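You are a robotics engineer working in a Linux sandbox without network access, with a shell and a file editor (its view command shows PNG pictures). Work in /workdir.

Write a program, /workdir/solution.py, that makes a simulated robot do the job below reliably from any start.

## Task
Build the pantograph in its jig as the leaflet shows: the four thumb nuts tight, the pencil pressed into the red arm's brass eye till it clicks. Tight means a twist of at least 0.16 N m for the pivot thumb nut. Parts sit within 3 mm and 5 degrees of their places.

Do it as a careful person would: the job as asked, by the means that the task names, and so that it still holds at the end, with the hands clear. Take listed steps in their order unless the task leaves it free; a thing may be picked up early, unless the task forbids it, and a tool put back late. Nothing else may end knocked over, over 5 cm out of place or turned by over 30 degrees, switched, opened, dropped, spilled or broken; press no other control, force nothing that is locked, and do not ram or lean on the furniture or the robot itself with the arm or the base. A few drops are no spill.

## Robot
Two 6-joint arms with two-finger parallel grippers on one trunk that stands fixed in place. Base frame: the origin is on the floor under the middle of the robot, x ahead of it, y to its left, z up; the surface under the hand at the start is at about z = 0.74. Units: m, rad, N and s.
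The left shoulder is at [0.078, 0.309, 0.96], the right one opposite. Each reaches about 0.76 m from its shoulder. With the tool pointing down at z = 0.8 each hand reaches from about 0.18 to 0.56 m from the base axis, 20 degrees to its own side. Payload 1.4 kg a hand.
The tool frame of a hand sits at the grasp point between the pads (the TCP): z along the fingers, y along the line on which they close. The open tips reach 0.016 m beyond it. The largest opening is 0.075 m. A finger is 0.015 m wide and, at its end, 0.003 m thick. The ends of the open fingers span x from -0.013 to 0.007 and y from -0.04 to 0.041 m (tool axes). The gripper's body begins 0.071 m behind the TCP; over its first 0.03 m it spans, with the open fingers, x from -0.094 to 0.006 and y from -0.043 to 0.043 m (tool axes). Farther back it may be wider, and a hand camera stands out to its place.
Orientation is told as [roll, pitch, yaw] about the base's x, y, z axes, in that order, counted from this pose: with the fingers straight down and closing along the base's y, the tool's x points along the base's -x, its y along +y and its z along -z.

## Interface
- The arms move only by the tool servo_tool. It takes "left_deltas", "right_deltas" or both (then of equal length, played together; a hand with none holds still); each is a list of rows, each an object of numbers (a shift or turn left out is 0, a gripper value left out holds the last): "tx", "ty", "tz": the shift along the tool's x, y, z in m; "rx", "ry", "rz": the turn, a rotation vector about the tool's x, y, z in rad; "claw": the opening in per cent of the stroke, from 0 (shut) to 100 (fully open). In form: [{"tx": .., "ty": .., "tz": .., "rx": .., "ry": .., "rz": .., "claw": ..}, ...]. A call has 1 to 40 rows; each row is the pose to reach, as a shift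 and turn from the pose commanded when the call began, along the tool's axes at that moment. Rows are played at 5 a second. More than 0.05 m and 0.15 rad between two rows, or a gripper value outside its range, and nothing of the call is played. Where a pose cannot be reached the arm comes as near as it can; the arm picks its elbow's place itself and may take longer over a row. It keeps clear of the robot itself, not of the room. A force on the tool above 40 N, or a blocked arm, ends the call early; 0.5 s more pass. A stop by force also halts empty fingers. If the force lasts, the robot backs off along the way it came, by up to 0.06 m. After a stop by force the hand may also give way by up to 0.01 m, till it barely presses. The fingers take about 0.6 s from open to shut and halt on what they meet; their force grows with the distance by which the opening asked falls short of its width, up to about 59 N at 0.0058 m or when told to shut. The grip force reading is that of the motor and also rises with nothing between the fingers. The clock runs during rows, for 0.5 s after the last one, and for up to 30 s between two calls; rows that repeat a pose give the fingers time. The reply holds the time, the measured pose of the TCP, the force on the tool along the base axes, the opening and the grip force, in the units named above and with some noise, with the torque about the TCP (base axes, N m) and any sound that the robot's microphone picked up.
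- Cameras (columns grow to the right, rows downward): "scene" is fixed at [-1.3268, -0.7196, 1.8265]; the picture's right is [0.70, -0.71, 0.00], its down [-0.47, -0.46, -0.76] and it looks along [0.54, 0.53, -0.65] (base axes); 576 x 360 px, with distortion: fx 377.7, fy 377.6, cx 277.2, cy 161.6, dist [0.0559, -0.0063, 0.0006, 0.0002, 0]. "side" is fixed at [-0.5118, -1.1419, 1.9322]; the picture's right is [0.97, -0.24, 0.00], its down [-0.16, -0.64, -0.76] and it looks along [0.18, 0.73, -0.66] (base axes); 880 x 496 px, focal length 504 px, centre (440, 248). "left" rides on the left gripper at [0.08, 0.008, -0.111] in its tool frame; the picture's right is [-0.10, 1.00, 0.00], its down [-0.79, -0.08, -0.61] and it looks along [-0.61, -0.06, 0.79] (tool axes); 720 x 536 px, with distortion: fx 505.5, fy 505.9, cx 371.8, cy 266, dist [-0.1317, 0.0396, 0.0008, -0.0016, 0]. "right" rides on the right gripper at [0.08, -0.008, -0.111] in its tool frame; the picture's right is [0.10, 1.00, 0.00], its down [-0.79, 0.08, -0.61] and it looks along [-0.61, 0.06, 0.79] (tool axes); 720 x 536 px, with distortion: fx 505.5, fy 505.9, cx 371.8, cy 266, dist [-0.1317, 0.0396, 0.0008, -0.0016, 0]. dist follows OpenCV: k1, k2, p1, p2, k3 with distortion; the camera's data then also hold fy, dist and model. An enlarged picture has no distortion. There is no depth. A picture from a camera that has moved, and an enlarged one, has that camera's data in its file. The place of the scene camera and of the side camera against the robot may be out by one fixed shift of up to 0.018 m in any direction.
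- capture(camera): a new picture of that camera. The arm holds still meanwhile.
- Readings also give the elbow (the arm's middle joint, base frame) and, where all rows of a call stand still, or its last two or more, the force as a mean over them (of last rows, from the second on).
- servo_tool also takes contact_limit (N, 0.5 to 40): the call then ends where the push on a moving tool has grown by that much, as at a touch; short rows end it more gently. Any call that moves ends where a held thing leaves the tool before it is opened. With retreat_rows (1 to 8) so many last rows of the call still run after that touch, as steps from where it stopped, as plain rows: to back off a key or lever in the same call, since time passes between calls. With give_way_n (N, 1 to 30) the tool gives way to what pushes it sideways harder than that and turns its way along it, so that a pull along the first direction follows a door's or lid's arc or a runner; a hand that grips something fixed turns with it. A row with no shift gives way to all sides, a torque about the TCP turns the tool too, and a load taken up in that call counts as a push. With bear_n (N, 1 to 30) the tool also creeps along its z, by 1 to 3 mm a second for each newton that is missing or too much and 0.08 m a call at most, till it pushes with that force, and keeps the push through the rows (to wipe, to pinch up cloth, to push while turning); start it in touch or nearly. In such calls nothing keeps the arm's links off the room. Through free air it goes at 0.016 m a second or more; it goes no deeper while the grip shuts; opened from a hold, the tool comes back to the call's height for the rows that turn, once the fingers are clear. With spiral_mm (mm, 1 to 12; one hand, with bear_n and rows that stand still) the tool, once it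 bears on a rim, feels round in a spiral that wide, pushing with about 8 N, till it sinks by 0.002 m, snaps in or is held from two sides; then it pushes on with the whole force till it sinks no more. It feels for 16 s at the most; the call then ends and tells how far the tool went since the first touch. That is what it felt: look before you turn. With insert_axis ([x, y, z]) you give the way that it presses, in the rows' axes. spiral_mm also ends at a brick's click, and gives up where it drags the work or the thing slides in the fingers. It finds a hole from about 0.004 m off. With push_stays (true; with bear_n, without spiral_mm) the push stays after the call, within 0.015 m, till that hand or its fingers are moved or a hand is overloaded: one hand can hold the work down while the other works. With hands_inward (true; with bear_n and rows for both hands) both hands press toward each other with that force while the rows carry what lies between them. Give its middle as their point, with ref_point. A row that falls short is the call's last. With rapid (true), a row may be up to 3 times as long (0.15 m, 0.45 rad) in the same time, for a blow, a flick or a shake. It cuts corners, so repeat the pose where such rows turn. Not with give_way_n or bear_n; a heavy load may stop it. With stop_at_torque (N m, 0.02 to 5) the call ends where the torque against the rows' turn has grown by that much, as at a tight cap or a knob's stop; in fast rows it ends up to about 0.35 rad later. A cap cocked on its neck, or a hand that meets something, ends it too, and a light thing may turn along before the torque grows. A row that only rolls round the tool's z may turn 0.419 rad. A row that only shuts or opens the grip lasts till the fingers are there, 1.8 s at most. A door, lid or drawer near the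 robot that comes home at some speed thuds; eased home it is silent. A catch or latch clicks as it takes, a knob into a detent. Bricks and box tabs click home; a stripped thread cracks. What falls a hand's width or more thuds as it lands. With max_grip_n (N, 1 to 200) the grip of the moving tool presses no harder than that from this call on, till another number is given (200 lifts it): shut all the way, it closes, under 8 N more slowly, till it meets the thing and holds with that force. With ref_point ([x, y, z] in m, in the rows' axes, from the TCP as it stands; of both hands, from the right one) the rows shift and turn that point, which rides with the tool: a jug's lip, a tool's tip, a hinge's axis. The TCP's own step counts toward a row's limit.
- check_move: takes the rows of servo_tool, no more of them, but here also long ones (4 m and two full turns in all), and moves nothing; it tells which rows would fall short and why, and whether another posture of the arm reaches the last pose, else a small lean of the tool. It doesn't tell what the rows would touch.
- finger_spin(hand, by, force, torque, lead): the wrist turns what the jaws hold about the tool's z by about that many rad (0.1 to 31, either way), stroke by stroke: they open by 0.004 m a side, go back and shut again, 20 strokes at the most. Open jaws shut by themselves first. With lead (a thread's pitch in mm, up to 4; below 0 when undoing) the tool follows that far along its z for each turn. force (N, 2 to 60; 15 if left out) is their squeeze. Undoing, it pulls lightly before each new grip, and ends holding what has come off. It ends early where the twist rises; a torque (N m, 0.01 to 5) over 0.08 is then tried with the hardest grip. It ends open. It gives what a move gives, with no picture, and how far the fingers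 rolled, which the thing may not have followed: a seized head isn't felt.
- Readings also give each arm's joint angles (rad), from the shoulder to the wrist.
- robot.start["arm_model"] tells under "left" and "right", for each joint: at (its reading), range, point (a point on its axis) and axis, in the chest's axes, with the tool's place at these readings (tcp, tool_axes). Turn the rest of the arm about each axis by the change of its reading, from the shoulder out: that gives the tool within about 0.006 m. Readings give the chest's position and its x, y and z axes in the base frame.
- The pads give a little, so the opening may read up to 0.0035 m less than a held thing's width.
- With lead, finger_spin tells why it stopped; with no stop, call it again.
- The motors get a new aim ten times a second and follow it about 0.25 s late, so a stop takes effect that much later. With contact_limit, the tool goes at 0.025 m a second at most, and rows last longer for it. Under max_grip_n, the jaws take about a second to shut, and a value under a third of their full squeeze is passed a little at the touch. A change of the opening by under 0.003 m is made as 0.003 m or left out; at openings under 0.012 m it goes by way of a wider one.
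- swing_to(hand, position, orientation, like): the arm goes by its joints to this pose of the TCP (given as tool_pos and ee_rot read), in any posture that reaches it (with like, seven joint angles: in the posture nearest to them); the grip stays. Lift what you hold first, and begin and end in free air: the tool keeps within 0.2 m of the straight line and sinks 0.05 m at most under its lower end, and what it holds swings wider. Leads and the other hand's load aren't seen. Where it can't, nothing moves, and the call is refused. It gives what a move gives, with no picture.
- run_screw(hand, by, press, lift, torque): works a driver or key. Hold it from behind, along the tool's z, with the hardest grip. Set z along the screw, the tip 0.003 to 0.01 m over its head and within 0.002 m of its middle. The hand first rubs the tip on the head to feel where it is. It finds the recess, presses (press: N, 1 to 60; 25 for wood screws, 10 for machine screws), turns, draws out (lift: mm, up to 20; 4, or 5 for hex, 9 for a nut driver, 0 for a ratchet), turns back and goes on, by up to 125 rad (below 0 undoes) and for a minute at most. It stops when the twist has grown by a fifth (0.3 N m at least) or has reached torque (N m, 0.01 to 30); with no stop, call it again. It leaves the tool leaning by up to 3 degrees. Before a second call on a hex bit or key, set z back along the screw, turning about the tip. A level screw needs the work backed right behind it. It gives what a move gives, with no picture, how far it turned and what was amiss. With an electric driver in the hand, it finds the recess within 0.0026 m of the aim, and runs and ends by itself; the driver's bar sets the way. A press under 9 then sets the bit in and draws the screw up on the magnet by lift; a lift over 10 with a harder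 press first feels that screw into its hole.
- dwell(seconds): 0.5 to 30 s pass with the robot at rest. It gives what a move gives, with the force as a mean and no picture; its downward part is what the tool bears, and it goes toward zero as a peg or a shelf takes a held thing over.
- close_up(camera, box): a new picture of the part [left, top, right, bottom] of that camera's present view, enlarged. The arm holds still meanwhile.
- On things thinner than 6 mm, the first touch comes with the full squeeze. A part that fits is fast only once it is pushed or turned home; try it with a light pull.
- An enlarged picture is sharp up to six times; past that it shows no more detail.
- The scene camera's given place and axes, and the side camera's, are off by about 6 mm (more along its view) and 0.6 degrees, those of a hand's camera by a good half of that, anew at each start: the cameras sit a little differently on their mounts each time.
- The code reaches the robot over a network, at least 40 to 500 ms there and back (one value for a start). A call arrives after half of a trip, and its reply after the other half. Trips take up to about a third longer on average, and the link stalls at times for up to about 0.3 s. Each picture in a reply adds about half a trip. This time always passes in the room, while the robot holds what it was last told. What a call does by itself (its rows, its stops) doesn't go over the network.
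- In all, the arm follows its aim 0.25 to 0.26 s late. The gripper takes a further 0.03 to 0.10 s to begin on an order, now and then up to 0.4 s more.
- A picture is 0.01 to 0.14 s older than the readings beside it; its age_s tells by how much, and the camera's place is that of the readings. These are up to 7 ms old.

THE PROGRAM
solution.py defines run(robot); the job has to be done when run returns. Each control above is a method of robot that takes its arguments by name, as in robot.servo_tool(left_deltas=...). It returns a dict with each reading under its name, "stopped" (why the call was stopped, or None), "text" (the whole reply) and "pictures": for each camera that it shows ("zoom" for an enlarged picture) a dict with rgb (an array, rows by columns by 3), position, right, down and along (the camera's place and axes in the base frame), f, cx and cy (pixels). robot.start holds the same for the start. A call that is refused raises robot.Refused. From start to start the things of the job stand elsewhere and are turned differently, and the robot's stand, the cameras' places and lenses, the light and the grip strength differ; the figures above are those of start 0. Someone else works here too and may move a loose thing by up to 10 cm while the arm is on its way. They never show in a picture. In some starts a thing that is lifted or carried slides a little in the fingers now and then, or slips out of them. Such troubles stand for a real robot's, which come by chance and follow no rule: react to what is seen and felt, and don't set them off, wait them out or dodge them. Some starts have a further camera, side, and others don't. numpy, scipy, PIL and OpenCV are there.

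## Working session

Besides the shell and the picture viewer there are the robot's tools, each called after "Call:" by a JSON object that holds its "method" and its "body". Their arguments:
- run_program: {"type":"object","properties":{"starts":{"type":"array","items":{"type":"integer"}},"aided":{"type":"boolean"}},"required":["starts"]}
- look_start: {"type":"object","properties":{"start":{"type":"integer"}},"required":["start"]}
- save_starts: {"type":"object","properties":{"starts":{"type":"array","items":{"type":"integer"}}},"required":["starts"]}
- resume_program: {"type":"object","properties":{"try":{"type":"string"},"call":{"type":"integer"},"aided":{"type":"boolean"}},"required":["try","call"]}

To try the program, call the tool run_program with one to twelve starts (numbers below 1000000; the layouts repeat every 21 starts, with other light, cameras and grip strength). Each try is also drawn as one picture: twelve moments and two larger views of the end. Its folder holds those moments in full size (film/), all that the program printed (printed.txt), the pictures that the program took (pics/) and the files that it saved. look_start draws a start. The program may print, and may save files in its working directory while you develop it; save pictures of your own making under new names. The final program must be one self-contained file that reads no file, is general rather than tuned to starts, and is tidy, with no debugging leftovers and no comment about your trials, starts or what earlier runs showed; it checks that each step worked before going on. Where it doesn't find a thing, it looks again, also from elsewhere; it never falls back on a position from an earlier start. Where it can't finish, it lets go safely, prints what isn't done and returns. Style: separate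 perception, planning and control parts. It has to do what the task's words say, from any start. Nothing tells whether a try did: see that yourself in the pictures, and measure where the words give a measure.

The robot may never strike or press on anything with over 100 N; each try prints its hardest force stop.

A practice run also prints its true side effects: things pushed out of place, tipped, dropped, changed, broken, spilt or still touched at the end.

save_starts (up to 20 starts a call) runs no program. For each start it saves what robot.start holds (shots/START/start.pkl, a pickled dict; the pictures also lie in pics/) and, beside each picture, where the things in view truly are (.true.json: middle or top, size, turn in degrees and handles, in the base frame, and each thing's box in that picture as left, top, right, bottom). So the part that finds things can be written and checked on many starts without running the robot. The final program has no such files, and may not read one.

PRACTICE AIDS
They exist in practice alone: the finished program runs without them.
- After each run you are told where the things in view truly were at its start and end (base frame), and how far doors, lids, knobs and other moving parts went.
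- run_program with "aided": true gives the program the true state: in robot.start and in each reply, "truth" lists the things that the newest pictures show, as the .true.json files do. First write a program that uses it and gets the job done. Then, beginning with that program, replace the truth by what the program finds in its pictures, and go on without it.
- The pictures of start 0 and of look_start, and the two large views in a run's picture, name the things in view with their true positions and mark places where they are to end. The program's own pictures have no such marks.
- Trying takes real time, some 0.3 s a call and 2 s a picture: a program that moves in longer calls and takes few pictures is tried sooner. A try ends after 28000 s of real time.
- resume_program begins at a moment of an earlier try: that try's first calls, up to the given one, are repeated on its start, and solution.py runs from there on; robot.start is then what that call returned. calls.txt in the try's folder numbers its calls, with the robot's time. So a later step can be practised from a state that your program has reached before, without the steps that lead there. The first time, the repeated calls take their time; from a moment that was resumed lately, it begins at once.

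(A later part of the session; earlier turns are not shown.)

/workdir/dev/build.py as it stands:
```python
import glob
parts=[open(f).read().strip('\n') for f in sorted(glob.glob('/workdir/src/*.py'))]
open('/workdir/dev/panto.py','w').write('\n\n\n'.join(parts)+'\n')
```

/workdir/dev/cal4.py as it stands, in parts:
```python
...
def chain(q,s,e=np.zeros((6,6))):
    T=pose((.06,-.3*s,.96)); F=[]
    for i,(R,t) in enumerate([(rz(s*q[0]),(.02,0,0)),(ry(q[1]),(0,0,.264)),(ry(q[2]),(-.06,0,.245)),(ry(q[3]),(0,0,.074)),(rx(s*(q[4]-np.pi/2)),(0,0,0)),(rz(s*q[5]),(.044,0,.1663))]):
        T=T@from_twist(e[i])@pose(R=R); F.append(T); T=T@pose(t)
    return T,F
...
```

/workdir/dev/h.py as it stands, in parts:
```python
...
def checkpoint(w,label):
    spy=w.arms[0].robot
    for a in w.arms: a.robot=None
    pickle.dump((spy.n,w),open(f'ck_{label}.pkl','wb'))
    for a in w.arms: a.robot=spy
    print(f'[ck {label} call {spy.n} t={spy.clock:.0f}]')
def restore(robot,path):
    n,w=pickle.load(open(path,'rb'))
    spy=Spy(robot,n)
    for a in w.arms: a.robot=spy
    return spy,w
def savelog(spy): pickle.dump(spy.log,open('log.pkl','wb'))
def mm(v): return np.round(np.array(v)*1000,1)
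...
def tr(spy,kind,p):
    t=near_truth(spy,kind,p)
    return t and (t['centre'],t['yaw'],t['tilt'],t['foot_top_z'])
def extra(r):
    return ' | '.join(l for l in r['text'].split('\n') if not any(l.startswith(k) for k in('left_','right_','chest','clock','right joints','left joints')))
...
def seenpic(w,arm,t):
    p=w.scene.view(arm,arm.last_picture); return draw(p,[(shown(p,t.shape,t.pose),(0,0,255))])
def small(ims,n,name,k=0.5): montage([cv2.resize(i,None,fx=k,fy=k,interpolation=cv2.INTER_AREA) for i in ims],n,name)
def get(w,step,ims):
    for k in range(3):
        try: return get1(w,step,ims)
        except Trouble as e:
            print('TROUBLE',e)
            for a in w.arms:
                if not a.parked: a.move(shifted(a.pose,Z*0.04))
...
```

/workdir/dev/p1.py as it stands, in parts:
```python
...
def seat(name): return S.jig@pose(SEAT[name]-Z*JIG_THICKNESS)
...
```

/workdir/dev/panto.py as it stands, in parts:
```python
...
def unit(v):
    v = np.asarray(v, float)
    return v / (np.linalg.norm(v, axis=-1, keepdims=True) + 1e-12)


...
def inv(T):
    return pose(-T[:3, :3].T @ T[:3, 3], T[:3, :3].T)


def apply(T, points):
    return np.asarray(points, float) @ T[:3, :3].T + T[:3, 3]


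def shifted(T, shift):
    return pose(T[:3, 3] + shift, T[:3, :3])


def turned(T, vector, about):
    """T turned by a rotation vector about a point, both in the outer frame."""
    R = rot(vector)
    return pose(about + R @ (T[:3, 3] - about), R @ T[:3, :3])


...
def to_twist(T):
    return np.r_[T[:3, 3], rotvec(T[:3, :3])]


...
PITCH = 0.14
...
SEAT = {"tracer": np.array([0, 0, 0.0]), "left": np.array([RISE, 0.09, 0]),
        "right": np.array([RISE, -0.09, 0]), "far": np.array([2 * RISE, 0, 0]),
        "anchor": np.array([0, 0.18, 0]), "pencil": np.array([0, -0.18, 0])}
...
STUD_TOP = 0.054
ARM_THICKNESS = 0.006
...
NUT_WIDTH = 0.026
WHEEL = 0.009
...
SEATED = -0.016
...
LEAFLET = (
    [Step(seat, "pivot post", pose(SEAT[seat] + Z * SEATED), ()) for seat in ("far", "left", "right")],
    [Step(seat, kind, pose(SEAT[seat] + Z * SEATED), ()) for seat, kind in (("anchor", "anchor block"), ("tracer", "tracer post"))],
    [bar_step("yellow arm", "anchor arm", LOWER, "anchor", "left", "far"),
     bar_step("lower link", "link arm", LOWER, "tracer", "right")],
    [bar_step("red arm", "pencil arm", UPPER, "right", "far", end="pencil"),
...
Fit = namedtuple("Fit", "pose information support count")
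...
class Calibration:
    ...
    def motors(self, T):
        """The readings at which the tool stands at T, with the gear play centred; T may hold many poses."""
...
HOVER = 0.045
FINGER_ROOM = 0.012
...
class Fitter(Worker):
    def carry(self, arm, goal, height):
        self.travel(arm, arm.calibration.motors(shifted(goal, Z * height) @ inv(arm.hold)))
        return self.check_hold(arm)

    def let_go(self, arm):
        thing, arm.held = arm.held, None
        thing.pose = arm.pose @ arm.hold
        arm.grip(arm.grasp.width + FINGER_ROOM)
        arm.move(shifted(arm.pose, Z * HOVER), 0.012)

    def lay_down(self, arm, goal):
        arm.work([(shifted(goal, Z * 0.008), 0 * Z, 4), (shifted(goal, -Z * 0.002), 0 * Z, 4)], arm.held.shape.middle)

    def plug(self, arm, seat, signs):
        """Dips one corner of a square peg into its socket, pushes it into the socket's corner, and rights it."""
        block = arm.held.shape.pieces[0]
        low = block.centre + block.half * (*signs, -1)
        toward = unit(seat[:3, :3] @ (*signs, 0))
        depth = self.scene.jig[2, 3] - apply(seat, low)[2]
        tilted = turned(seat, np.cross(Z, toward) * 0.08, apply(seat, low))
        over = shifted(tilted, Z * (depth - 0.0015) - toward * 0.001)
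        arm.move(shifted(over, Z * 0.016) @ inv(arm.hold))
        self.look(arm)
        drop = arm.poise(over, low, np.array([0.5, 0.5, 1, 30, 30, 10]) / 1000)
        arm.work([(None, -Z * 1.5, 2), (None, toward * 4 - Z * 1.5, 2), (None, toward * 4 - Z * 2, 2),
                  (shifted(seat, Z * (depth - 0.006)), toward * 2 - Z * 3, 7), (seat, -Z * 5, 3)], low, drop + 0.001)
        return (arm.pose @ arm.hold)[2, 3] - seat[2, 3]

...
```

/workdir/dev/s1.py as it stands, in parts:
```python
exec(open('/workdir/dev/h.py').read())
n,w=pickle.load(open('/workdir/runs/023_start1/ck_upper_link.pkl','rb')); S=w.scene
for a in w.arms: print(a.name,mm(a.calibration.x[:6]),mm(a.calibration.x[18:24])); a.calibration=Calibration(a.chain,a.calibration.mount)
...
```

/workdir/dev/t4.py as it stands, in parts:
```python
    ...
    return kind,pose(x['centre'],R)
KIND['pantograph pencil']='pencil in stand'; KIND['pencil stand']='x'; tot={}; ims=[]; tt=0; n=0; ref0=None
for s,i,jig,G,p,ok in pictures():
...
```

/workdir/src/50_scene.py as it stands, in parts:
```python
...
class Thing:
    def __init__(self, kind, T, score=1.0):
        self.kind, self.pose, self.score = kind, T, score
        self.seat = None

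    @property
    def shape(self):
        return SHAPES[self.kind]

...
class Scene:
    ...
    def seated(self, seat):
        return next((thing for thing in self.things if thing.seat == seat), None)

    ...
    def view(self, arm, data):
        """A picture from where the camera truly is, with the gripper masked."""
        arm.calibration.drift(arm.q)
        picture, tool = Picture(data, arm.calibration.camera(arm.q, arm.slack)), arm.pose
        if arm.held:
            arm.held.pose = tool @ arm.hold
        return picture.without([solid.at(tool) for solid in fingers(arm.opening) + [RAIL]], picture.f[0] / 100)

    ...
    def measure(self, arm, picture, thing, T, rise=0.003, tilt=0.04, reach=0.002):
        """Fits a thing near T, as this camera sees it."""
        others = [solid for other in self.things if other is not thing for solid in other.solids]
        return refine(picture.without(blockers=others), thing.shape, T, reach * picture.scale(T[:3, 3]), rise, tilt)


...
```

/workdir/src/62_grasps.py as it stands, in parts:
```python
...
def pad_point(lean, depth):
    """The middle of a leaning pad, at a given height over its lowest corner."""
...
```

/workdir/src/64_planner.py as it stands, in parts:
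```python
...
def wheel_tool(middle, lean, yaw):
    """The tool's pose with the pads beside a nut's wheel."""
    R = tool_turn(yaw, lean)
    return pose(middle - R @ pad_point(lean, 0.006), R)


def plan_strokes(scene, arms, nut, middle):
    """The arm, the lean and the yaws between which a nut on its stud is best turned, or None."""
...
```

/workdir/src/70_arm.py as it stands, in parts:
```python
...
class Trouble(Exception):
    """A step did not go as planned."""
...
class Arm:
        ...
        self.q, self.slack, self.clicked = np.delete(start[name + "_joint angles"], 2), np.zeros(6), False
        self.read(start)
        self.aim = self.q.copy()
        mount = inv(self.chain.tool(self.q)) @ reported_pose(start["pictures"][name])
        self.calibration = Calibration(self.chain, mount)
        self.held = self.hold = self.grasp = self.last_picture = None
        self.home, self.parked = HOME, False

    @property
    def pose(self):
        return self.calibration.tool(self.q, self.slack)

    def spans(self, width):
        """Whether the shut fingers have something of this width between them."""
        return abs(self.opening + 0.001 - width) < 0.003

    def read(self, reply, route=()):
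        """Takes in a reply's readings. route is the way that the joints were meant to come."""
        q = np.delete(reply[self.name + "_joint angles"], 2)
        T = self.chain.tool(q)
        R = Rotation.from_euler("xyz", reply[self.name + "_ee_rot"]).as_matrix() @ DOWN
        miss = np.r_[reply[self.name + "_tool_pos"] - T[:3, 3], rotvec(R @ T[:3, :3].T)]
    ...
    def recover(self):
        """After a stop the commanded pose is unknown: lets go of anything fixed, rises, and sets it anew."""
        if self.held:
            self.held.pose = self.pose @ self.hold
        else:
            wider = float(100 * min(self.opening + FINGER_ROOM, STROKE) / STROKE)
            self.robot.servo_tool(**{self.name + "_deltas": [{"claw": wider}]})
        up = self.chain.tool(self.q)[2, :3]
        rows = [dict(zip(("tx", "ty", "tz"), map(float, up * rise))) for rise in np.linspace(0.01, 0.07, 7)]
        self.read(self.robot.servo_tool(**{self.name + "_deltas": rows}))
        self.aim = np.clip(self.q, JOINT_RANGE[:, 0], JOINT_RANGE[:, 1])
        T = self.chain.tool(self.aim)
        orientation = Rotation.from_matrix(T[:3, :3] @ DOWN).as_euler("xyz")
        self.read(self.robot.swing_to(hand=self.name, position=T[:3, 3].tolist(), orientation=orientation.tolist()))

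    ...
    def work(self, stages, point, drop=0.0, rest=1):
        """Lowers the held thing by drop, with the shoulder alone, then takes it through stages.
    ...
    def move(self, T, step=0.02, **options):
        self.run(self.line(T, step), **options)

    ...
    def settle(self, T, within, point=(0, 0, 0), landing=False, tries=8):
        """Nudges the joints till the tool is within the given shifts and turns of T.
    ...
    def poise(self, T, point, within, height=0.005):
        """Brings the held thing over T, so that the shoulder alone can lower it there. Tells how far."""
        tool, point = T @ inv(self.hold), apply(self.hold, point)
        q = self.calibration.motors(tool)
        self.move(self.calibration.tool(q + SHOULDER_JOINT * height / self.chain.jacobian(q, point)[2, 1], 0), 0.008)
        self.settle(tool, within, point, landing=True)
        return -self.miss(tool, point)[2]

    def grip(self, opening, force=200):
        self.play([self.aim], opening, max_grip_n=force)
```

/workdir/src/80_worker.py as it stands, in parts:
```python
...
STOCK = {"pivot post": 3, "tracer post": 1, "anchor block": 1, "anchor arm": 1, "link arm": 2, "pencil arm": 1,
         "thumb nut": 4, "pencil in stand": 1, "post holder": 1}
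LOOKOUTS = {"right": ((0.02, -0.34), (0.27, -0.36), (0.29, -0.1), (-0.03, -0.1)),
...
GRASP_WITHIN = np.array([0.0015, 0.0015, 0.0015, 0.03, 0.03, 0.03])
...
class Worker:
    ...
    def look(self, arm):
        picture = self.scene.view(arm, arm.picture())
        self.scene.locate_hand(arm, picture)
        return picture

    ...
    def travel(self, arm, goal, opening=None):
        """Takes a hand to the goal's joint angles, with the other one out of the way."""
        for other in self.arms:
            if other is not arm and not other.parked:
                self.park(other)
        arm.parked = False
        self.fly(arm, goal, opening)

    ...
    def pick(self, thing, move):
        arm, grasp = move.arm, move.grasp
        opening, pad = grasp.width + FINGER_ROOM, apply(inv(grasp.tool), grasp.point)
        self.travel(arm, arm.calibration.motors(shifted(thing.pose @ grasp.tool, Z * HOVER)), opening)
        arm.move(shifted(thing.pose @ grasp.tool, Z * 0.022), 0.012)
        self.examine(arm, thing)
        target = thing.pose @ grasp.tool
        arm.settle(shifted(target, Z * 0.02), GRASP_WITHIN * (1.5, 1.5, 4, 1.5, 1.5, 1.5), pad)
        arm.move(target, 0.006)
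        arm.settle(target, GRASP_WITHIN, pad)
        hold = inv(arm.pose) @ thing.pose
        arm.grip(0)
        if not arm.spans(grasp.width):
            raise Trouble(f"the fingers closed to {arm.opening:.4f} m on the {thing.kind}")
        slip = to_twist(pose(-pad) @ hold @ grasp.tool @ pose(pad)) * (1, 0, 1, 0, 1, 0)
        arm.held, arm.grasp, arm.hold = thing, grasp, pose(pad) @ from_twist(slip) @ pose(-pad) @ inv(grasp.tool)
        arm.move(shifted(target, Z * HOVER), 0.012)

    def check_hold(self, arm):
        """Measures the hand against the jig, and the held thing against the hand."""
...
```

```bash
cd /workdir; cat > src/85_skills.py <<'EOF'
# ----------------------------------------------------------------------------
# Control: fitting the parts
# ----------------------------------------------------------------------------

ASIDE = np.array([(0, 0, 0), (0, 0, 0), (1, 0, 0), (-1, 0, 0), (0, 1, 0), (0, -1, 0), (1, 1, 0), (-1, -1, 0)]) * 0.0015
CORNERS = ((1, 1), (-1, -1), (1, -1), (-1, 1))
THREAD_LENGTH = 0.006
THREAD_PITCH = 0.001
TURNING_GRIP = 40
TIGHT = 0.2


class Fitter(Worker):
    def plug(self, arm, seat):
        """Dips one corner of a square peg into its socket, pushes it into the socket's corner, and rights it."""
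        block = arm.held.shape.pieces[0]
        outward = apply(inv(seat), arm.chain.shoulder)[:2] < 0
        for corner in CORNERS + CORNERS[:2]:
            signs = np.where(outward, 1, -1) * corner
            low = block.centre + block.half * (*signs, -1)
            toward = unit(seat[:3, :3] @ (*signs, 0))
            depth = self.scene.jig[2, 3] - apply(seat, low)[2]
            tilted = turned(seat, np.cross(Z, toward) * 0.08, apply(seat, low))
            over = shifted(tilted, Z * (depth - 0.0015) - toward * 0.001)
            arm.move(shifted(over, Z * 0.016) @ inv(arm.hold))
            self.check_hold(arm)
            drop = arm.poise(over, low, np.array([0.5, 0.5, 1, 30, 30, 10]) / 1000)
            arm.work([(None, -Z * 1.5, 2), (None, toward * 4 - Z * 1.5, 2), (None, toward * 4 - Z * 2, 2),
                      (shifted(seat, Z * (depth - 0.006)), toward * 2 - Z * 3, 7), (seat, -Z * 5, 3)], low, drop + 0.001)
            if arm.load[2, 3] < seat[2, 3] + 0.0015:
                return
            arm.move(shifted(arm.pose, Z * 0.022), 0.004)
        raise Trouble(f"the {arm.held.kind} does not go into its socket")

    def thread(self, arm, goal, studs):
        """Lowers the holes of an arm, or of a nut, over their studs."""
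        is_nut = arm.held.kind == "thumb nut"
        tips = apply(self.scene.jig, [SEAT[stud] + Z * (SEATED + STUD_TOP) for stud in studs[-2:]])
        over = shifted(goal, Z * (tips[0, 2] - goal[2, 3]))
        holes = apply(inv(over), tips)
        within = np.array([0.5, 0.5, 1, 15, 15, 50 if is_nut else 6]) / 1000
        for aside in ASIDE:
            arm.move(shifted(over, Z * 0.012) @ inv(arm.hold))
            self.check_hold(arm)
            drop = arm.poise(shifted(over, aside), holes.mean(0), within)
            arm.work([(None, -Z * 3, 3)] * is_nut, holes.mean(0), drop + 0.003)
            if not is_nut:
                arm.move(shifted(over, aside - Z * 0.011) @ inv(arm.hold), 0.003)
            if (apply(arm.load, holes) - tips)[:, 2].max() < (-0.004 if is_nut else -0.006):
                break
            arm.move(shifted(arm.pose, Z * 0.022), 0.004)
        else:
            raise Trouble(f"the {arm.held.kind} does not go over its studs")
        if not is_nut:
            arm.move(shifted(goal, Z * 0.001) @ inv(arm.hold), 0.003)

    def tighten(self, nut, place):
        """Turns a nut down its thread, stroke by stroke, till it twists the hand back stroke after stroke."""
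        middle = apply(place, Z * WHEEL)
        plan = plan_strokes(self.scene, self.arms, nut, middle)
        if plan is None:
            raise Trouble("no hand can turn the nut")
        arm, pad, opening = plan.arm, pad_point(plan.lean, 0.006), NUT_WIDTH + FINGER_ROOM
        yaws = np.linspace(plan.first, plan.last, int((plan.first - plan.last) / 0.13) + 2)

        def tools(rise):
            return [wheel_tool(middle + Z * rise, plan.lean, yaw) for yaw in yaws]

        def route(rise):
            return [arm.calibration.motors(T) for T in tools(rise)]

        above = route(0.025)
        self.travel(arm, route(HOVER)[-1], opening)
        for part in np.array_split(above[::-1], 2):
            arm.run(part)
            self.look(arm)
        twists = []
        for turn in np.arange(0, 9.5, (plan.first - plan.last) / (2 * np.pi)):
            rise = max(nut.rise - turn * THREAD_PITCH, 0)
            if twists:
                arm.run(route(rise)[-2::-1], opening, fingers_first=True)
            else:
                arm.move(tools(rise)[0], 0.006)
            arm.settle(tools(rise)[0], GRASP_WITHIN * (1.5, 1.5, 1.5, 2, 2, 4), pad)
            arm.run(route(rise)[1:], 0, forces=[-2 * Z] * len(yaws), point=pad, fingers_first=True, max_grip_n=TURNING_GRIP)
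            twists.append(arm.twist)
            if not arm.spans(NUT_WIDTH) or is_tight(twists):
                break
        nut.rise, gripped = rise, arm.spans(NUT_WIDTH)
        arm.grip(opening)
        arm.move(shifted(arm.pose, Z * HOVER), 0.012)
        if not (gripped and is_tight(twists)):
            raise Trouble("the nut does not come tight")
        return arm

    def press_in(self, arm, goal):
        """Finds the red arm's eye, puts the pencil's tip through it, and presses till it clicks."""
        bar = self.scene.seated("red arm")
        for aside in ASIDE:
            eye = apply(bar.pose, (PITCH, 0, ARM_THICKNESS))
            arm.move(pose(eye + Z * 0.012, goal[:3, :3]) @ inv(arm.hold))
            self.check_hold(arm)
            fit = self.scene.measure(arm, self.scene.view(arm, arm.last_picture), bar, bar.pose, 0.0005, 0.005, 0.003)
            eye = apply(fit.pose if fit.support > 0.5 else bar.pose, (PITCH, 0, ARM_THICKNESS))
            home = pose((*eye[:2], goal[2, 3]), goal[:3, :3])
            drop = arm.poise(pose(eye + aside, goal[:3, :3]), 0 * Z, np.array([0.7, 0.7, 1, 20, 20, 80]) / 1000)
            arm.work([(None, -Z, 2)], 0 * Z, drop + 0.004)
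            if arm.load[2, 3] < eye[2] - 0.004:
                break
            arm.move(shifted(arm.pose, Z * 0.02), 0.004)
        else:
            raise Trouble("the pencil does not go into the eye")
        arm.clicked = False
        arm.move(home @ inv(arm.hold), 0.004)
        for force in range(8, 34, 4):
            if not arm.clicked:
                arm.work([(home, -Z * (force - 4), 1), (home, -Z * force, 3)], 0 * Z)
        arm.work([(None, -Z * 2, 1)], 0 * Z)
        return arm.clicked


def is_tight(twists):
    """Whether the last two strokes both ended against a twist well beyond the arm's own friction."""
    return len(twists) > 4 and min(twists[-2:]) > min(np.percentile(twists, 30), 0.25) + TIGHT
EOF
python - <<'EOF'
def sub(path,a,b,n=1):
    s=open(path).read(); assert s.count(a)>=1,(path,a); open(path,'w').write(s.replace(a,b) if n==0 else s.replace(a,b,n))
sub('src/70_arm.py','''    def spans(self, width):''','''    @property
    def load(self):
        """The pose of the held thing."""
        return self.pose @ self.hold

    def spans(self, width):''')
sub('src/70_arm.py','self.held.pose = self.pose @ self.hold','self.held.pose = self.load')
sub('src/50_scene.py','        self.seat = None\n','        self.seat = None\n        self.rise = 0.0\n')
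s=open('src/80_worker.py').read()
s+='''
    def carry(self, arm, goal, height):
        self.travel(arm, arm.calibration.motors(shifted(goal, Z * height) @ inv(arm.hold)))
        return self.check_hold(arm)

    def let_go(self, arm):
        arm.held.pose, arm.held = arm.load, None
        arm.grip(arm.grasp.width + FINGER_ROOM)
        arm.move(shifted(arm.pose, Z * HOVER), 0.012)

    def lay_down(self, arm, goal):
        arm.work([(shifted(goal, Z * 0.008), 0 * Z, 4), (shifted(goal, -Z * 0.002), 0 * Z, 4)], arm.held.shape.middle)
'''
open('src/80_worker.py','w').write(s)
sub('src/80_worker.py','''        arm.move(shifted(target, Z * HOVER), 0.012)

''','''        if thing.kind == "pencil in stand":
            self.scene.things.append(Thing("pencil stand", thing.pose))
            thing.kind = "pencil"
            arm.move(shifted(target, Z * 0.06), 0.005)
        else:
            arm.move(shifted(target, Z * HOVER), 0.012)

''')
EOF
cat >> dev/h.py <<'EOF'
def trace(w,spy):
    """Prints what the skills do."""
    import functools
    def wrapm(cls,name,after):
        f=getattr(cls,name)
        if hasattr(f,'orig'): f=f.orig
        def g(self,*a,**k):
            r=f(self,*a,**k); after(self,r,*a); return r
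        g.orig=f; setattr(cls,name,g)
    def pre(): return f'[{spy.n} {spy.clock:.0f}s]'
    wrapm(Worker,'check_hold',lambda s,fit,arm:print(pre(),'  hold',round(fit.support,2),fit.count,mm(to_twist(arm.hold@arm.grasp.tool)),arm.opening))
    def worked(arm,r,stages,point,*a):
        T=arm.load; print(pre(),'  work',mm(apply(inv(w.scene.jig),apply(T,point))),'tilt',round(np.degrees(np.arccos(np.clip(T[2,2],-1,1))),1),spy.log[-1][3][arm.name+'_contact_force'],extra(spy.log[-1][3]))
    wrapm(Arm,'work',worked)
    def ran(arm,r,*a):
        kw=spy.log[-1][2]; rep=spy.log[-1][3]
        if kw.get('max_grip_n')==TURNING_GRIP: print(pre(),'  stroke',arm.twist,arm.opening,rep[arm.name+'_contact_force'],extra(rep))
        elif extra(rep): print(pre(),'  note',extra(rep))
    wrapm(Arm,'run',ran)
EOF
python dev/build.py; cat > solution.py <<'EOF'
exec(open('/workdir/dev/h.py').read())
def run(robot):
    spy,w=restore(robot,'/workdir/runs/023_start1/ck_upper_link.pkl'); S=w.scene; ims=[]
    for a in w.arms: a.clicked=False
    trace(w,spy)
    Worker.last_fit=Fit(0,0,0,0)
    try:
        for step in LEAFLET[4]:
            m,t=get(w,step,ims); arm=m.arm
            w.thread(arm,m.goal,step.studs); w.let_go(arm); t.seat=step.name; t.pose=m.goal; t.rise=0.006
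            w.look(arm); ims.append(seenpic(w,arm,t)); print('  truth',tr(spy,'nut',t.middle))
            checkpoint(w,'on_'+step.name.replace(' ','_'))
            p=plan_strokes(S,w.arms,t,apply(m.goal,Z*WHEEL)); print(p.arm.name,p.cost,np.degrees(p[2:]))
            arm=w.tighten(t,m.goal)
            w.look(arm); ims.append(seenpic(w,arm,t)); print('  truth',tr(spy,'nut',t.middle))
            checkpoint(w,step.name.replace(' ','_'))
        step=LEAFLET[5][0]._replace(kind='pencil in stand')
        m,t=get(w,step,ims); arm=m.arm
        checkpoint(w,'held_pencil')
        print(w.press_in(arm,m.goal)); w.let_go(arm); t.pose=m.goal
        w.look(arm); ims.append(seenpic(w,arm,t)); print('  truth',tr(spy,'pantograph pencil',t.middle))
    except Exception:
        traceback.print_exc(file=sys.stdout)
    small(ims,4,'m.png',0.65); savelog(spy)
EOF
```

```text
(no output)
```

Call:
{"method": "resume_program", "body": {"try": "runs/023_start1", "call": 396, "aided": true}}

```text
start 1: the program ran to its end; ended at 696 s after 107 calls; force stops 1, the hardest at 40 N; side effects: none; picture: runs/031_start1/film.png
truly, at the start (base frame, m): pivot post middle [0.662, -0.073, 0.767], turned -110.0 degrees; tracer post middle [0.331, -0.348, 0.749], turned 130.0 degrees; pivot post middle [0.404, -0.282, 0.767], turned -15.0 degrees; pivot post middle [0.644, -0.43, 0.767], turned -164.0 degrees; anchor block middle [0.619, -0.208, 0.763], turned -94.0 degrees; anchor arm middle [0.414, 0.329, 0.759], turned 166.0 degrees; link arm middle [0.424, 0.368, 0.759], turned 166.0 degrees; pencil arm middle [0.433, 0.407, 0.759], turned 166.0 degrees; link arm middle [0.442, 0.446, 0.759], turned 166.0 degrees; pivot thumb nut middle [0.371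, -0.326, 0.747], turned 71.0 degrees; pivot thumb nut middle [0.301, -0.415, 0.747], turned -74.0 degrees; pivot thumb nut middle [0.51, -0.214, 0.747], turned 128.0 degrees; pivot thumb nut middle [0.734, -0.313, 0.747], turned -58.0 degrees; pantograph pencil middle [0.457, -0.427, 0.783], turned -82.0 degrees; arm rest middle [0.428, 0.388, 0.748], turned -104.0 degrees; post holder middle [0.515, -0.305, 0.749], turned -90.0 degrees
truly, at the end (base frame, m): pivot post middle [0.557, 0.03, 0.771], turned 0.0 degrees; anchor block middle [0.343, 0.21, 0.767], turned 0.0 degrees; anchor arm middle [0.45, 0.12, 0.777], turned 140.0 degrees; link arm middle [0.396, -0.015, 0.777], turned 140.0 degrees; pencil arm middle [0.45, -0.06, 0.783], turned -140.0 degrees; link arm middle [0.396, 0.075, 0.783], turned -140.0 degrees; pivot thumb nut middle [0.557, 0.03, 0.799], turned 95.0 degrees; pivot thumb nut middle [0.301, -0.415, 0.747], turned -74.0 degrees; pivot thumb nut middle [0.734, -0.313, 0.747], turned -58.0 degrees; pantograph pencil middle [0.457, -0.427, 0.783], turned -82.0 degrees; leaflet middle [0.801, -0.046, 0.873], turned -94.0 degrees; pencil stand middle [0.457, -0.427, 0.762], turned -82.0 degrees; post holder middle [0.515, -0.305, 0.749], turned -90.0 degrees; arm rest middle [0.427, 0.388, 0.748], turned -103.0 degrees
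: 1, the hardest at 40 N
[442 623s]   note stops so far: 1, the hardest at 40 N
[444 623s]   hold 0.3 66 [2.  0.  0.4 0.  5.  0. ] 0.0243
 held 0.0243 0.3 66 [2.  0.  0.4 0.  5.  0. ]
[445 624s]   note stops so far: 1, the hardest at 40 N
[447 624s]   hold 0.26 66 [2.  0.  0.4 0.  5.  0. ] 0.0243
[448 626s]   note stops so far: 1, the hardest at 40 N
[455 632s]   note stops so far: 1, the hardest at 40 N
[455 632s]   work [213.6   0.3  35.6] tilt 0.5 [-1.4, -3.2, 4.0] stops so far: 1, the hardest at 40 N
[456 635s]   note stops so far: 1, the hardest at 40 N
[457 636s]   note stops so far: 1, the hardest at 40 N
[459 636s]   hold 0.27 67 [2.  0.  0.4 0.  5.  0. ] 0.0243
[460 637s]   note stops so far: 1, the hardest at 40 N
[462 640s]   note stops so far: 1, the hardest at 40 N
[462 640s]   work [213.7  -0.9  35.3] tilt 0.5 [-1.2, -1.8, 5.8] stops so far: 1, the hardest at 40 N
[463 642s]   note stops so far: 1, the hardest at 40 N
[464 644s]   note stops so far: 1, the hardest at 40 N
[466 644s]   hold 0.23 65 [2.  0.  0.4 0.  5.  0. ] 0.0243
[467 645s]   note stops so far: 1, the hardest at 40 N
[470 649s]   note stops so far: 1, the hardest at 40 N
[470 649s]   work [215.4  -0.6  34.1] tilt 0.8 [-3.6, -1.8, 5.0] stops so far: 1, the hardest at 40 N
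[471 651s]   note stops so far: 1, the hardest at 40 N
[472 652s]   note stops so far: 1, the hardest at 40 N
[474 652s]   hold 0.26 66 [2.  0.  0.4 0.  5.  0. ] 0.0243
[475 653s]   note stops so far: 1, the hardest at 40 N
[482 660s]   note stops so far: 1, the hardest at 40 N
[482 660s]   work [210.4  -2.5  27.5] tilt 1.1 [-2.8, -0.6, 2.9] stops so far: 1, the hardest at 40 N
[484 663s]   note stops so far: 1, the hardest at 40 N
  truth ([0.557, 0.03, 0.799], 104.0, 0, [0.792, 0.806])
[ck on_far_nut call 485 t=663]
left 2.1794110279893504 [ 35.   22.9 -80.2]
[486 670s]   note stops so far: 1, the hardest at 40 N
[487 675s]   note stops so far: 1, the hardest at 40 N
[488 678s]   note stops so far: 1, the hardest at 40 N
[490 680s]   note stops so far: 1, the hardest at 40 N
[492 682s]   note stops so far: 1, the hardest at 40 N
[501 694s]   stroke 0.07 0.0 [-6.8, 1.9, 2.9] stops so far: 1, the hardest at 40 N
[503 696s]   note stops so far: 1, the hardest at 40 N
Traceback (most recent call last):
  File "solution.py", line 14, in run
    arm=w.tighten(t,m.goal)
  File "/workdir/dev/panto.py", line 1949, in tighten
    raise Trouble("the nut does not come tight")
panto.Trouble: the nut does not come tight
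```

```bash
cd /workdir; head -40 runs/031_start1/printed.txt; ls runs/031_start1 runs/031_start1/pics | head -40; sed -n 395,505p runs/031_start1/calls.txt | cut -c1-150 | head -50
```

```text
far nut right final 3.0 0.026 [ 364.9 -317.3  757.6] lean 35 yaw -0 -> [553.2  36.5 803.7] lean 35 yaw 30
 seen 0.82 [ 370.3 -317.3  740. ] yaw -0 tilt 0.4
TROUBLE the thumb nut is not where it was
far nut right final 3.0 0.026 [ 363.6 -246.7  757.7] lean 35 yaw 15 -> [553.2  36.5 803.7] lean 35 yaw 30
 seen 0.82 [ 370.9 -244.4  739.3] yaw -0 tilt 0.4
TROUBLE the right arm was stopped: stopped in row 1 (right hand): the force on the tool passed its limit at 40 N (the readings are from after the stop); the commanded pose is now the measured one
[425 598s]   note stops so far: 1, the hardest at 40 N
[426 602s]   note stops so far: 1, the hardest at 40 N
far nut right final 3.0 0.026 [ 372.9 -242.6  757.7] lean 35 yaw -0 -> [553.2  36.5 803.7] lean 35 yaw 30
[428 608s]   note stops so far: 1, the hardest at 40 N
[429 609s]   note stops so far: 1, the hardest at 40 N
 seen 0.82 [ 380.1 -242.2  739.1] yaw 0 tilt 0.3
[433 612s]   note stops so far: 1, the hardest at 40 N
[441 619s]   note stops so far: 1, the hardest at 40 N
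[442 623s]   note stops so far: 1, the hardest at 40 N
[444 623s]   hold 0.3 66 [2.  0.  0.4 0.  5.  0. ] 0.0243
 held 0.0243 0.3 66 [2.  0.  0.4 0.  5.  0. ]
[445 624s]   note stops so far: 1, the hardest at 40 N
[447 624s]   hold 0.26 66 [2.  0.  0.4 0.  5.  0. ] 0.0243
[448 626s]   note stops so far: 1, the hardest at 40 N
[455 632s]   note stops so far: 1, the hardest at 40 N
[455 632s]   work [213.6   0.3  35.6] tilt 0.5 [-1.4, -3.2, 4.0] stops so far: 1, the hardest at 40 N
[456 635s]   note stops so far: 1, the hardest at 40 N
[457 636s]   note stops so far: 1, the hardest at 40 N
[459 636s]   hold 0.27 67 [2.  0.  0.4 0.  5.  0. ] 0.0243
[460 637s]   note stops so far: 1, the hardest at 40 N
[462 640s]   note stops so far: 1, the hardest at 40 N
[462 640s]   work [213.7  -0.9  35.3] tilt 0.5 [-1.2, -1.8, 5.8] stops so far: 1, the hardest at 40 N
[463 642s]   note stops so far: 1, the hardest at 40 N
[464 644s]   note stops so far: 1, the hardest at 40 N
[466 644s]   hold 0.23 65 [2.  0.  0.4 0.  5.  0. ] 0.0243
[467 645s]   note stops so far: 1, the hardest at 40 N
[470 649s]   note stops so far: 1, the hardest at 40 N
[470 649s]   work [215.4  -0.6  34.1] tilt 0.8 [-3.6, -1.8, 5.0] stops so far: 1, the hardest at 40 N
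[471 651s]   note stops so far: 1, the hardest at 40 N
[472 652s]   note stops so far: 1, the hardest at 40 N
[474 652s]   hold 0.26 66 [2.  0.  0.4 0.  5.  0. ] 0.0243
[475 653s]   note stops so far: 1, the hardest at 40 N
[482 660s]   note stops so far: 1, the hardest at 40 N
[482 660s]   work [210.4  -2.5  27.5] tilt 1.1 [-2.8, -0.6, 2.9] stops so far: 1, the hardest at 40 N
runs/031_start1:
calls.txt
ck_on_far_nut.pkl
film
film.png
log.pkl
m.png
pics
printed.txt
solution.py

runs/031_start1/pics:
442_left.json
442_left.png
445_right.json
445_right.png
448_right.json
448_right.png
449_zoom.json
449_zoom.png
452_right.json
452_right.png
455_right.json
455_right.png
456_zoom.json
456_zoom.png
474_right.json
474_right.png
477_right.json
477_right.png
478_zoom.json
478_zoom.png
491_right.json
491_right.png
492_zoom.json
492_zoom.png
494_right.json
494_right.png
495_zoom.json
495_zoom.png
395 555.9 s servo_tool
396 555.9 s capture
397 561.7 s servo_tool
398 564.9 s servo_tool
399 565.0 s capture
400 569.9 s servo_tool
401 571.1 s servo_tool
402 571.2 s capture
403 571.4 s close_up
404 572.8 s servo_tool
405 577.1 s servo_tool
406 577.2 s capture
407 582.6 s servo_tool
408 583.8 s servo_tool
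409 583.8 s capture
410 584.0 s close_up
411 584.8 s servo_tool
412 586.4 s servo_tool
413 587.1 s servo_tool
414 587.9 s servo_tool
415 588.7 s servo_tool
416 589.5 s servo_tool
417 590.2 s servo_tool
418 591.0 s servo_tool
419 591.8 s servo_tool
420 592.6 s servo_tool
421 593.4 s servo_tool
422 594.4 s servo_tool
423 596.3 s servo_tool
424 597.1 s swing_to
425 598.4 s servo_tool
426 602.5 s servo_tool
427 602.6 s capture
428 607.8 s servo_tool
429 608.9 s servo_tool
430 609.0 s capture
431 609.2 s close_up
432 610.1 s servo_tool
433 611.6 s servo_tool
434 612.4 s servo_tool
435 613.2 s servo_tool
436 613.9 s servo_tool
437 614.7 s servo_tool
438 615.5 s servo_tool
439 616.2 s servo_tool
440 617.2 s servo_tool
441 619.0 s servo_tool
442 623.0 s servo_tool
443 623.1 s capture
444 623.2 s close_up
```

View /workdir/runs/031_start1/m.png

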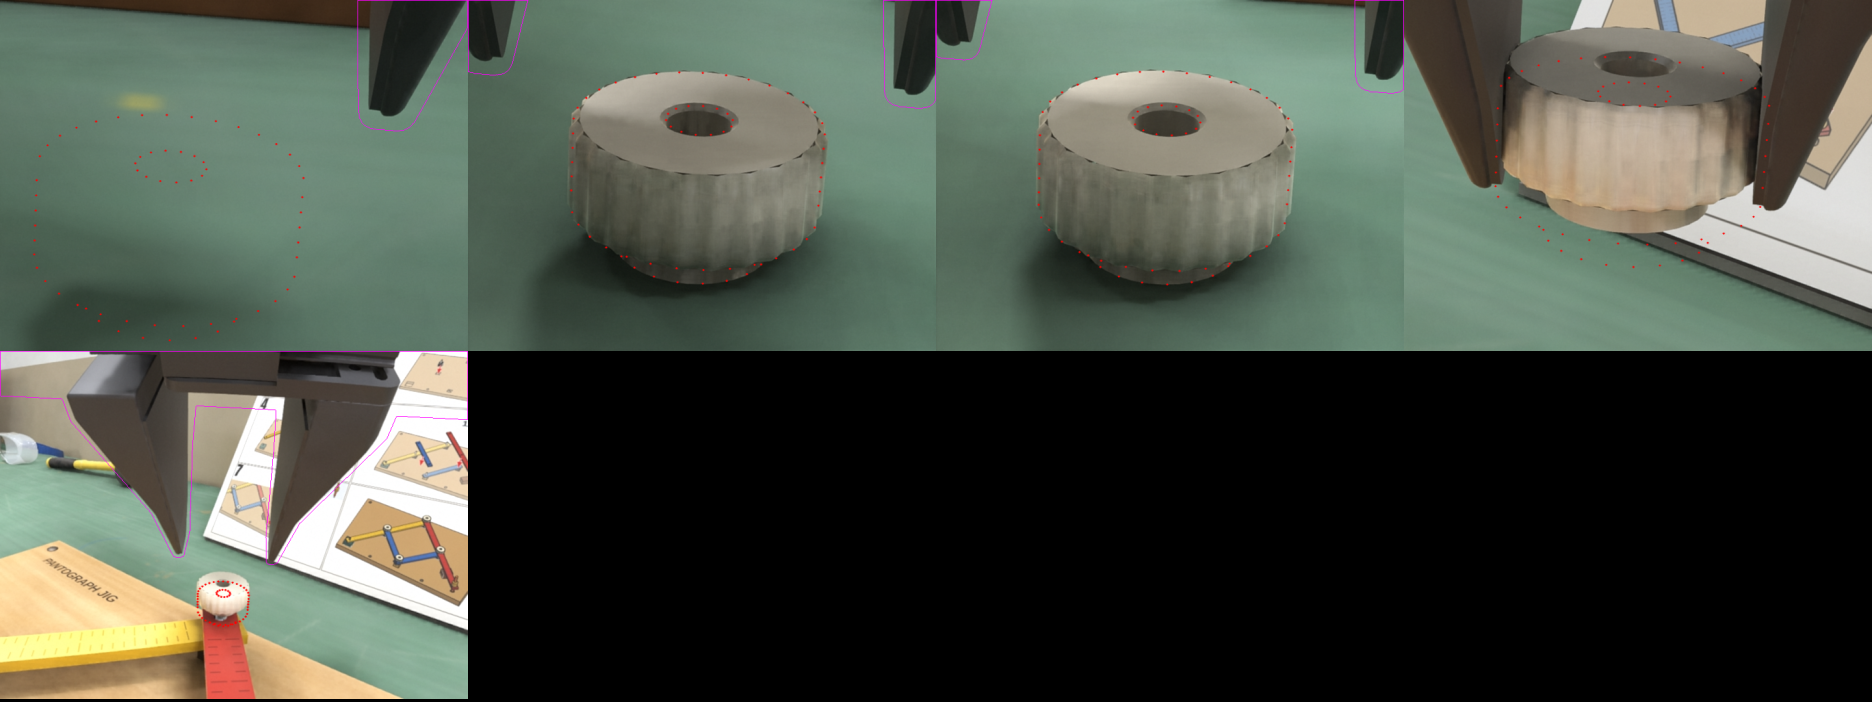

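```bash
cd /workdir; python - <<'EOF'
import pickle,numpy as np
np.set_printoptions(precision=1,suppress=True,linewidth=200)
for n,name,kw,r in pickle.load(open('runs/031_start1/log.pkl','rb')):
    for a in ('right','left'):
      if name=='servo_tool' and a+'_deltas' in kw and (407<=n<=442 or n>=492):
        rows=kw[a+'_deltas']
        print(n,a,len(rows),np.array(r[a+'_tool_pos'])*1000,np.array(r[a+'_ee_rot'])*1000,r[a+'_contact_force'],r[a+'_opening'],np.array([v for k,v in rows[-1].items()])*1000)
EOF
```

```text
407 right 14 [ 365.4 -256.7  797.1] [ -25. -558.  278.] [2.5, -0.7, -0.2] 0.0376 [   10.7    75.7    26.1   -95.8  -857.   -414.5 50666.7]
408 right 3 [ 361.2 -258.2  770.6] [ -26. -550.  270.] [0.8, 0.6, 1.1] 0.0376 [25.2 -4.4 23.3 27.8 40.1 35.4]
411 right 1 [ 365.6 -257.4  772.4] [ -22. -571.  269.] [0.0, 0.8, -1.4] 0.0376 [-14.8   3.3  -0.6 -26.3 -45.9 -14. ]
412 right 5 [ 361.5 -258.2  750.6] [ -19. -554.  267.] [-4.6, 0.3, 9.0] 0.0376 [25.8  0.3 19.7 -1.8 38.1  2.3]
413 right 1 [ 361.7 -258.2  750.6] [ -19. -555.  267.] [-5.6, 0.0, 10.7] 0.0376 [ -6.2  -0.    2.1  -1.9 -21.3   1.6]
414 right 1 [ 361.8 -257.6  750.7] [ -19. -555.  269.] [-6.2, 0.4, 11.9] 0.0376 [ -3.   -0.1   1.5  -0.6 -14.4  -1. ]
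415 right 1 [ 362.1 -258.1  750.7] [ -21. -555.  267.] [-8.0, 0.2, 15.5] 0.0376 [ -2.5  -2.8   1.4  18.6 -11.3  -2.7]
416 right 1 [ 362.2 -257.9  750.7] [ -19. -557.  267.] [-10.5, -1.1, 18.5] 0.0376 [ -3.    1.8   1.4 -12.8 -15.1   0.4]
417 right 1 [ 362.3 -257.4  750.4] [ -21. -560.  269.] [-11.3, -1.7, 22.7] 0.0376 [ -2.4  -0.2   1.3  -0.3 -12.5  -0.8]
418 right 1 [ 362.3 -258.1  750.5] [ -22. -564.  269.] [-13.7, -1.0, 23.2] 0.0376 [-0.3 -2.5  0.7 17.4 -6.1 -1.8]
419 right 1 [ 362.2 -258.2  750.3] [ -23. -576.  269.] [-13.5, -2.6, 25.4] 0.0376 [ -1.3   2.    1.  -13.7 -10.9  -0.1]
420 right 1 [ 361.9 -258.   750.1] [ -23. -588.  269.] [-14.1, -3.5, 27.4] 0.0376 [ 3.7  0.6 -0.2 -2.   0.5  0.8]
421 right 1 [ 372.2 -256.   750. ] [ -25. -634.  272.] [0.6, 0.0, -1.0] 0.03 [0. 0. 0. 0. 0. 0. 0.]
422 right 1 [ 369.  -257.7  749.9] [ -30. -617.  272.] [0.9, 0.5, -2.0] 0.0422 [56000.]
423 right 7 [ 364.9 -258.1  814.2] [ -24. -590.  271.] [0.1, 0.5, -1.9] 0.0422 [-41.5  -1.4 -56.4]
425 right 4 [ 362.  -258.5  855. ] [ -23. -579.  269.] [0.3, 0.2, -2.2] 0.0422 [-28.3   1.  -38.6  -9.1  -4.5  -2.2]
426 right 12 [ 376.3 -255.5  828.9] [-31. 250. 131.] [-3.4, -1.4, 0.3] 0.0749 [    13.      -3.1     34.4     52.6    864.5    125.9 100000. ]
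428 right 14 [ 373.5 -253.6  797.2] [ -28. -569.   12.] [3.1, -0.2, -1.4] 0.038 [   -7.1     4.6    23.1     3.8  -859.4   154.  50666.7]
429 right 3 [ 371.2 -255.7  772.3] [ -30. -557.   11.] [0.2, 0.3, 2.1] 0.038 [ 24.8  -3.1  24.4  -3.6  40.  -14.8]
432 right 1 [ 374.5 -255.1  772.3] [ -30. -571.   17.] [-1.5, 0.0, 2.0] 0.038 [ -8.1   1.7   2.4  -3.8 -21.8  -8.4]
433 right 5 [ 371.9 -254.7  751.4] [ -44. -560.   26.] [-2.4, -1.8, 8.4] 0.038 [19.5  0.9 16.6 20.4 15.1 11.2]
434 right 1 [ 372.5 -255.6  751.3] [ -42. -562.   24.] [-2.1, -0.5, 5.2] 0.038 [-17.    2.3  -2.1 -17.3 -44.6  -1.6]
435 right 1 [ 372.6 -255.5  751.4] [ -42. -562.   24.] [-3.0, 0.3, 5.4] 0.038 [-1.9 -0.7  0.5 -1.1 -7.3  2.4]
436 right 1 [ 372.7 -255.7  751.4] [ -42. -562.   24.] [-2.4, -0.9, 4.6] 0.038 [-2.1  0.4  0.3 -1.3 -8.3  1. ]
437 right 1 [ 372.7 -255.8  751.4] [ -40. -564.   23.] [-2.3, -0.6, 2.9] 0.038 [-1.7  0.9  0.4 -0.8 -7.3 17.4]
438 right 1 [ 385.6 -252.8  757.1] [ -26. -622.    9.] [0.0, 0.9, 0.2] 0.038 [-1.8  0.3  0.3 -1.5 -7.3  4.4]
439 right 1 [ 377.2 -254.8  753. ] [ -33. -581.   12.] [-1.2, 0.0, 0.7] 0.038 [ 18.4  -3.9  -4.2  13.4  77.1 -23.4]
440 right 1 [ 373.6 -255.3  751.6] [ -37. -565.   14.] [-0.3, -0.1, -0.6] 0.0243 [0. 0. 0. 0. 0. 0. 0.]
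441 right 5 [ 377.9 -253.6  798.6] [ -35. -579.   17.] [-0.8, -0.8, -2.0] 0.0243 [-37.6  -0.4 -40.1  -2.5 -36.7 -13. ]
442 right 17 [555.5  26.7 842.7] [ -29. -585.  546.] [-5.8, -5.3, -0.6] 0.0243 [-163.1  282.    64.9 -309.2   20.8 -440.4]
492 left 6 [565.7  25.2 831.1] [ -18. -629.  413.] [3.5, -1.2, 0.1] 0.038 [ -7.8  -6.6  -5.1  43.1 -31.8 -29.2]
493 left 1 [559.2  28.8 816.7] [   3. -595.  398.] [-0.7, 1.0, 2.1] 0.038 [ 28.9  14.   24.  -25.1  83.9  39. ]
494 left 1 [547.3  34.  803.2] [  46. -552.  379.] [-0.7, -0.8, 2.2] 0.038 [ 14.4  15.6   3.8 -53.3  52.7  13.6]
495 left 2 [566.7  21.  830.5] [ -44. -601.  430.] [-4.1, 2.6, -0.7] 0.038 [ -47.2  -26.   -35.9  103.4 -101.5  -62.1]
496 left 1 [566.5  22.5 822.3] [ -24. -602.  423.] [-4.0, 3.4, 3.3] 0.038 [ 31.5  17.1  26.9 -64.5  51.3  39.3]
497 left 1 [563.4  26.4 820.8] [  -2. -595.  410.] [-0.4, 1.0, 5.9] 0.038 [ 27.9  25.1   7.8 -89.2  83.6  61.9]
498 left 1 [564.   31.1 818.3] [  40. -641.  398.] [4.8, -4.1, 10.4] 0.0376 [  2.9   1.7   3.1 -26.6 -37.3  17.2]
499 left 1 [563.7  32.6 817.6] [  42. -646.  401.] [4.1, -2.6, 10.4] 0.038 [  5.9   1.8   0.1   5.   39.6 -16.8]
500 left 1 [562.9  32.4 818.1] [  24. -633.  416.] [6.6, -3.7, 10.2] 0.0376 [ 7.2 -0.4 -2.8 13.3 39.8  2.1]
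501 left 17 [573.3  30.8 820. ] [   33.  -632. -1410.] [-6.8, 1.9, 2.9] 0.0 [ -49.9  -20.8   -8.3  993.  -200.9 1513.9    0. ]
502 left 1 [573.7  32.8 821.1] [   28.  -635. -1414.] [-6.1, 2.2, 3.0] 0.038 [    0.      0.      0.      0.      0.      0.  50666.7]
503 left 6 [582.2  28.1 877. ] [   58.  -649. -1431.] [-2.4, 1.6, 0.2] 0.038 [-48.3  13.7 -49.9 -49.8 -41.1  22.6]
```

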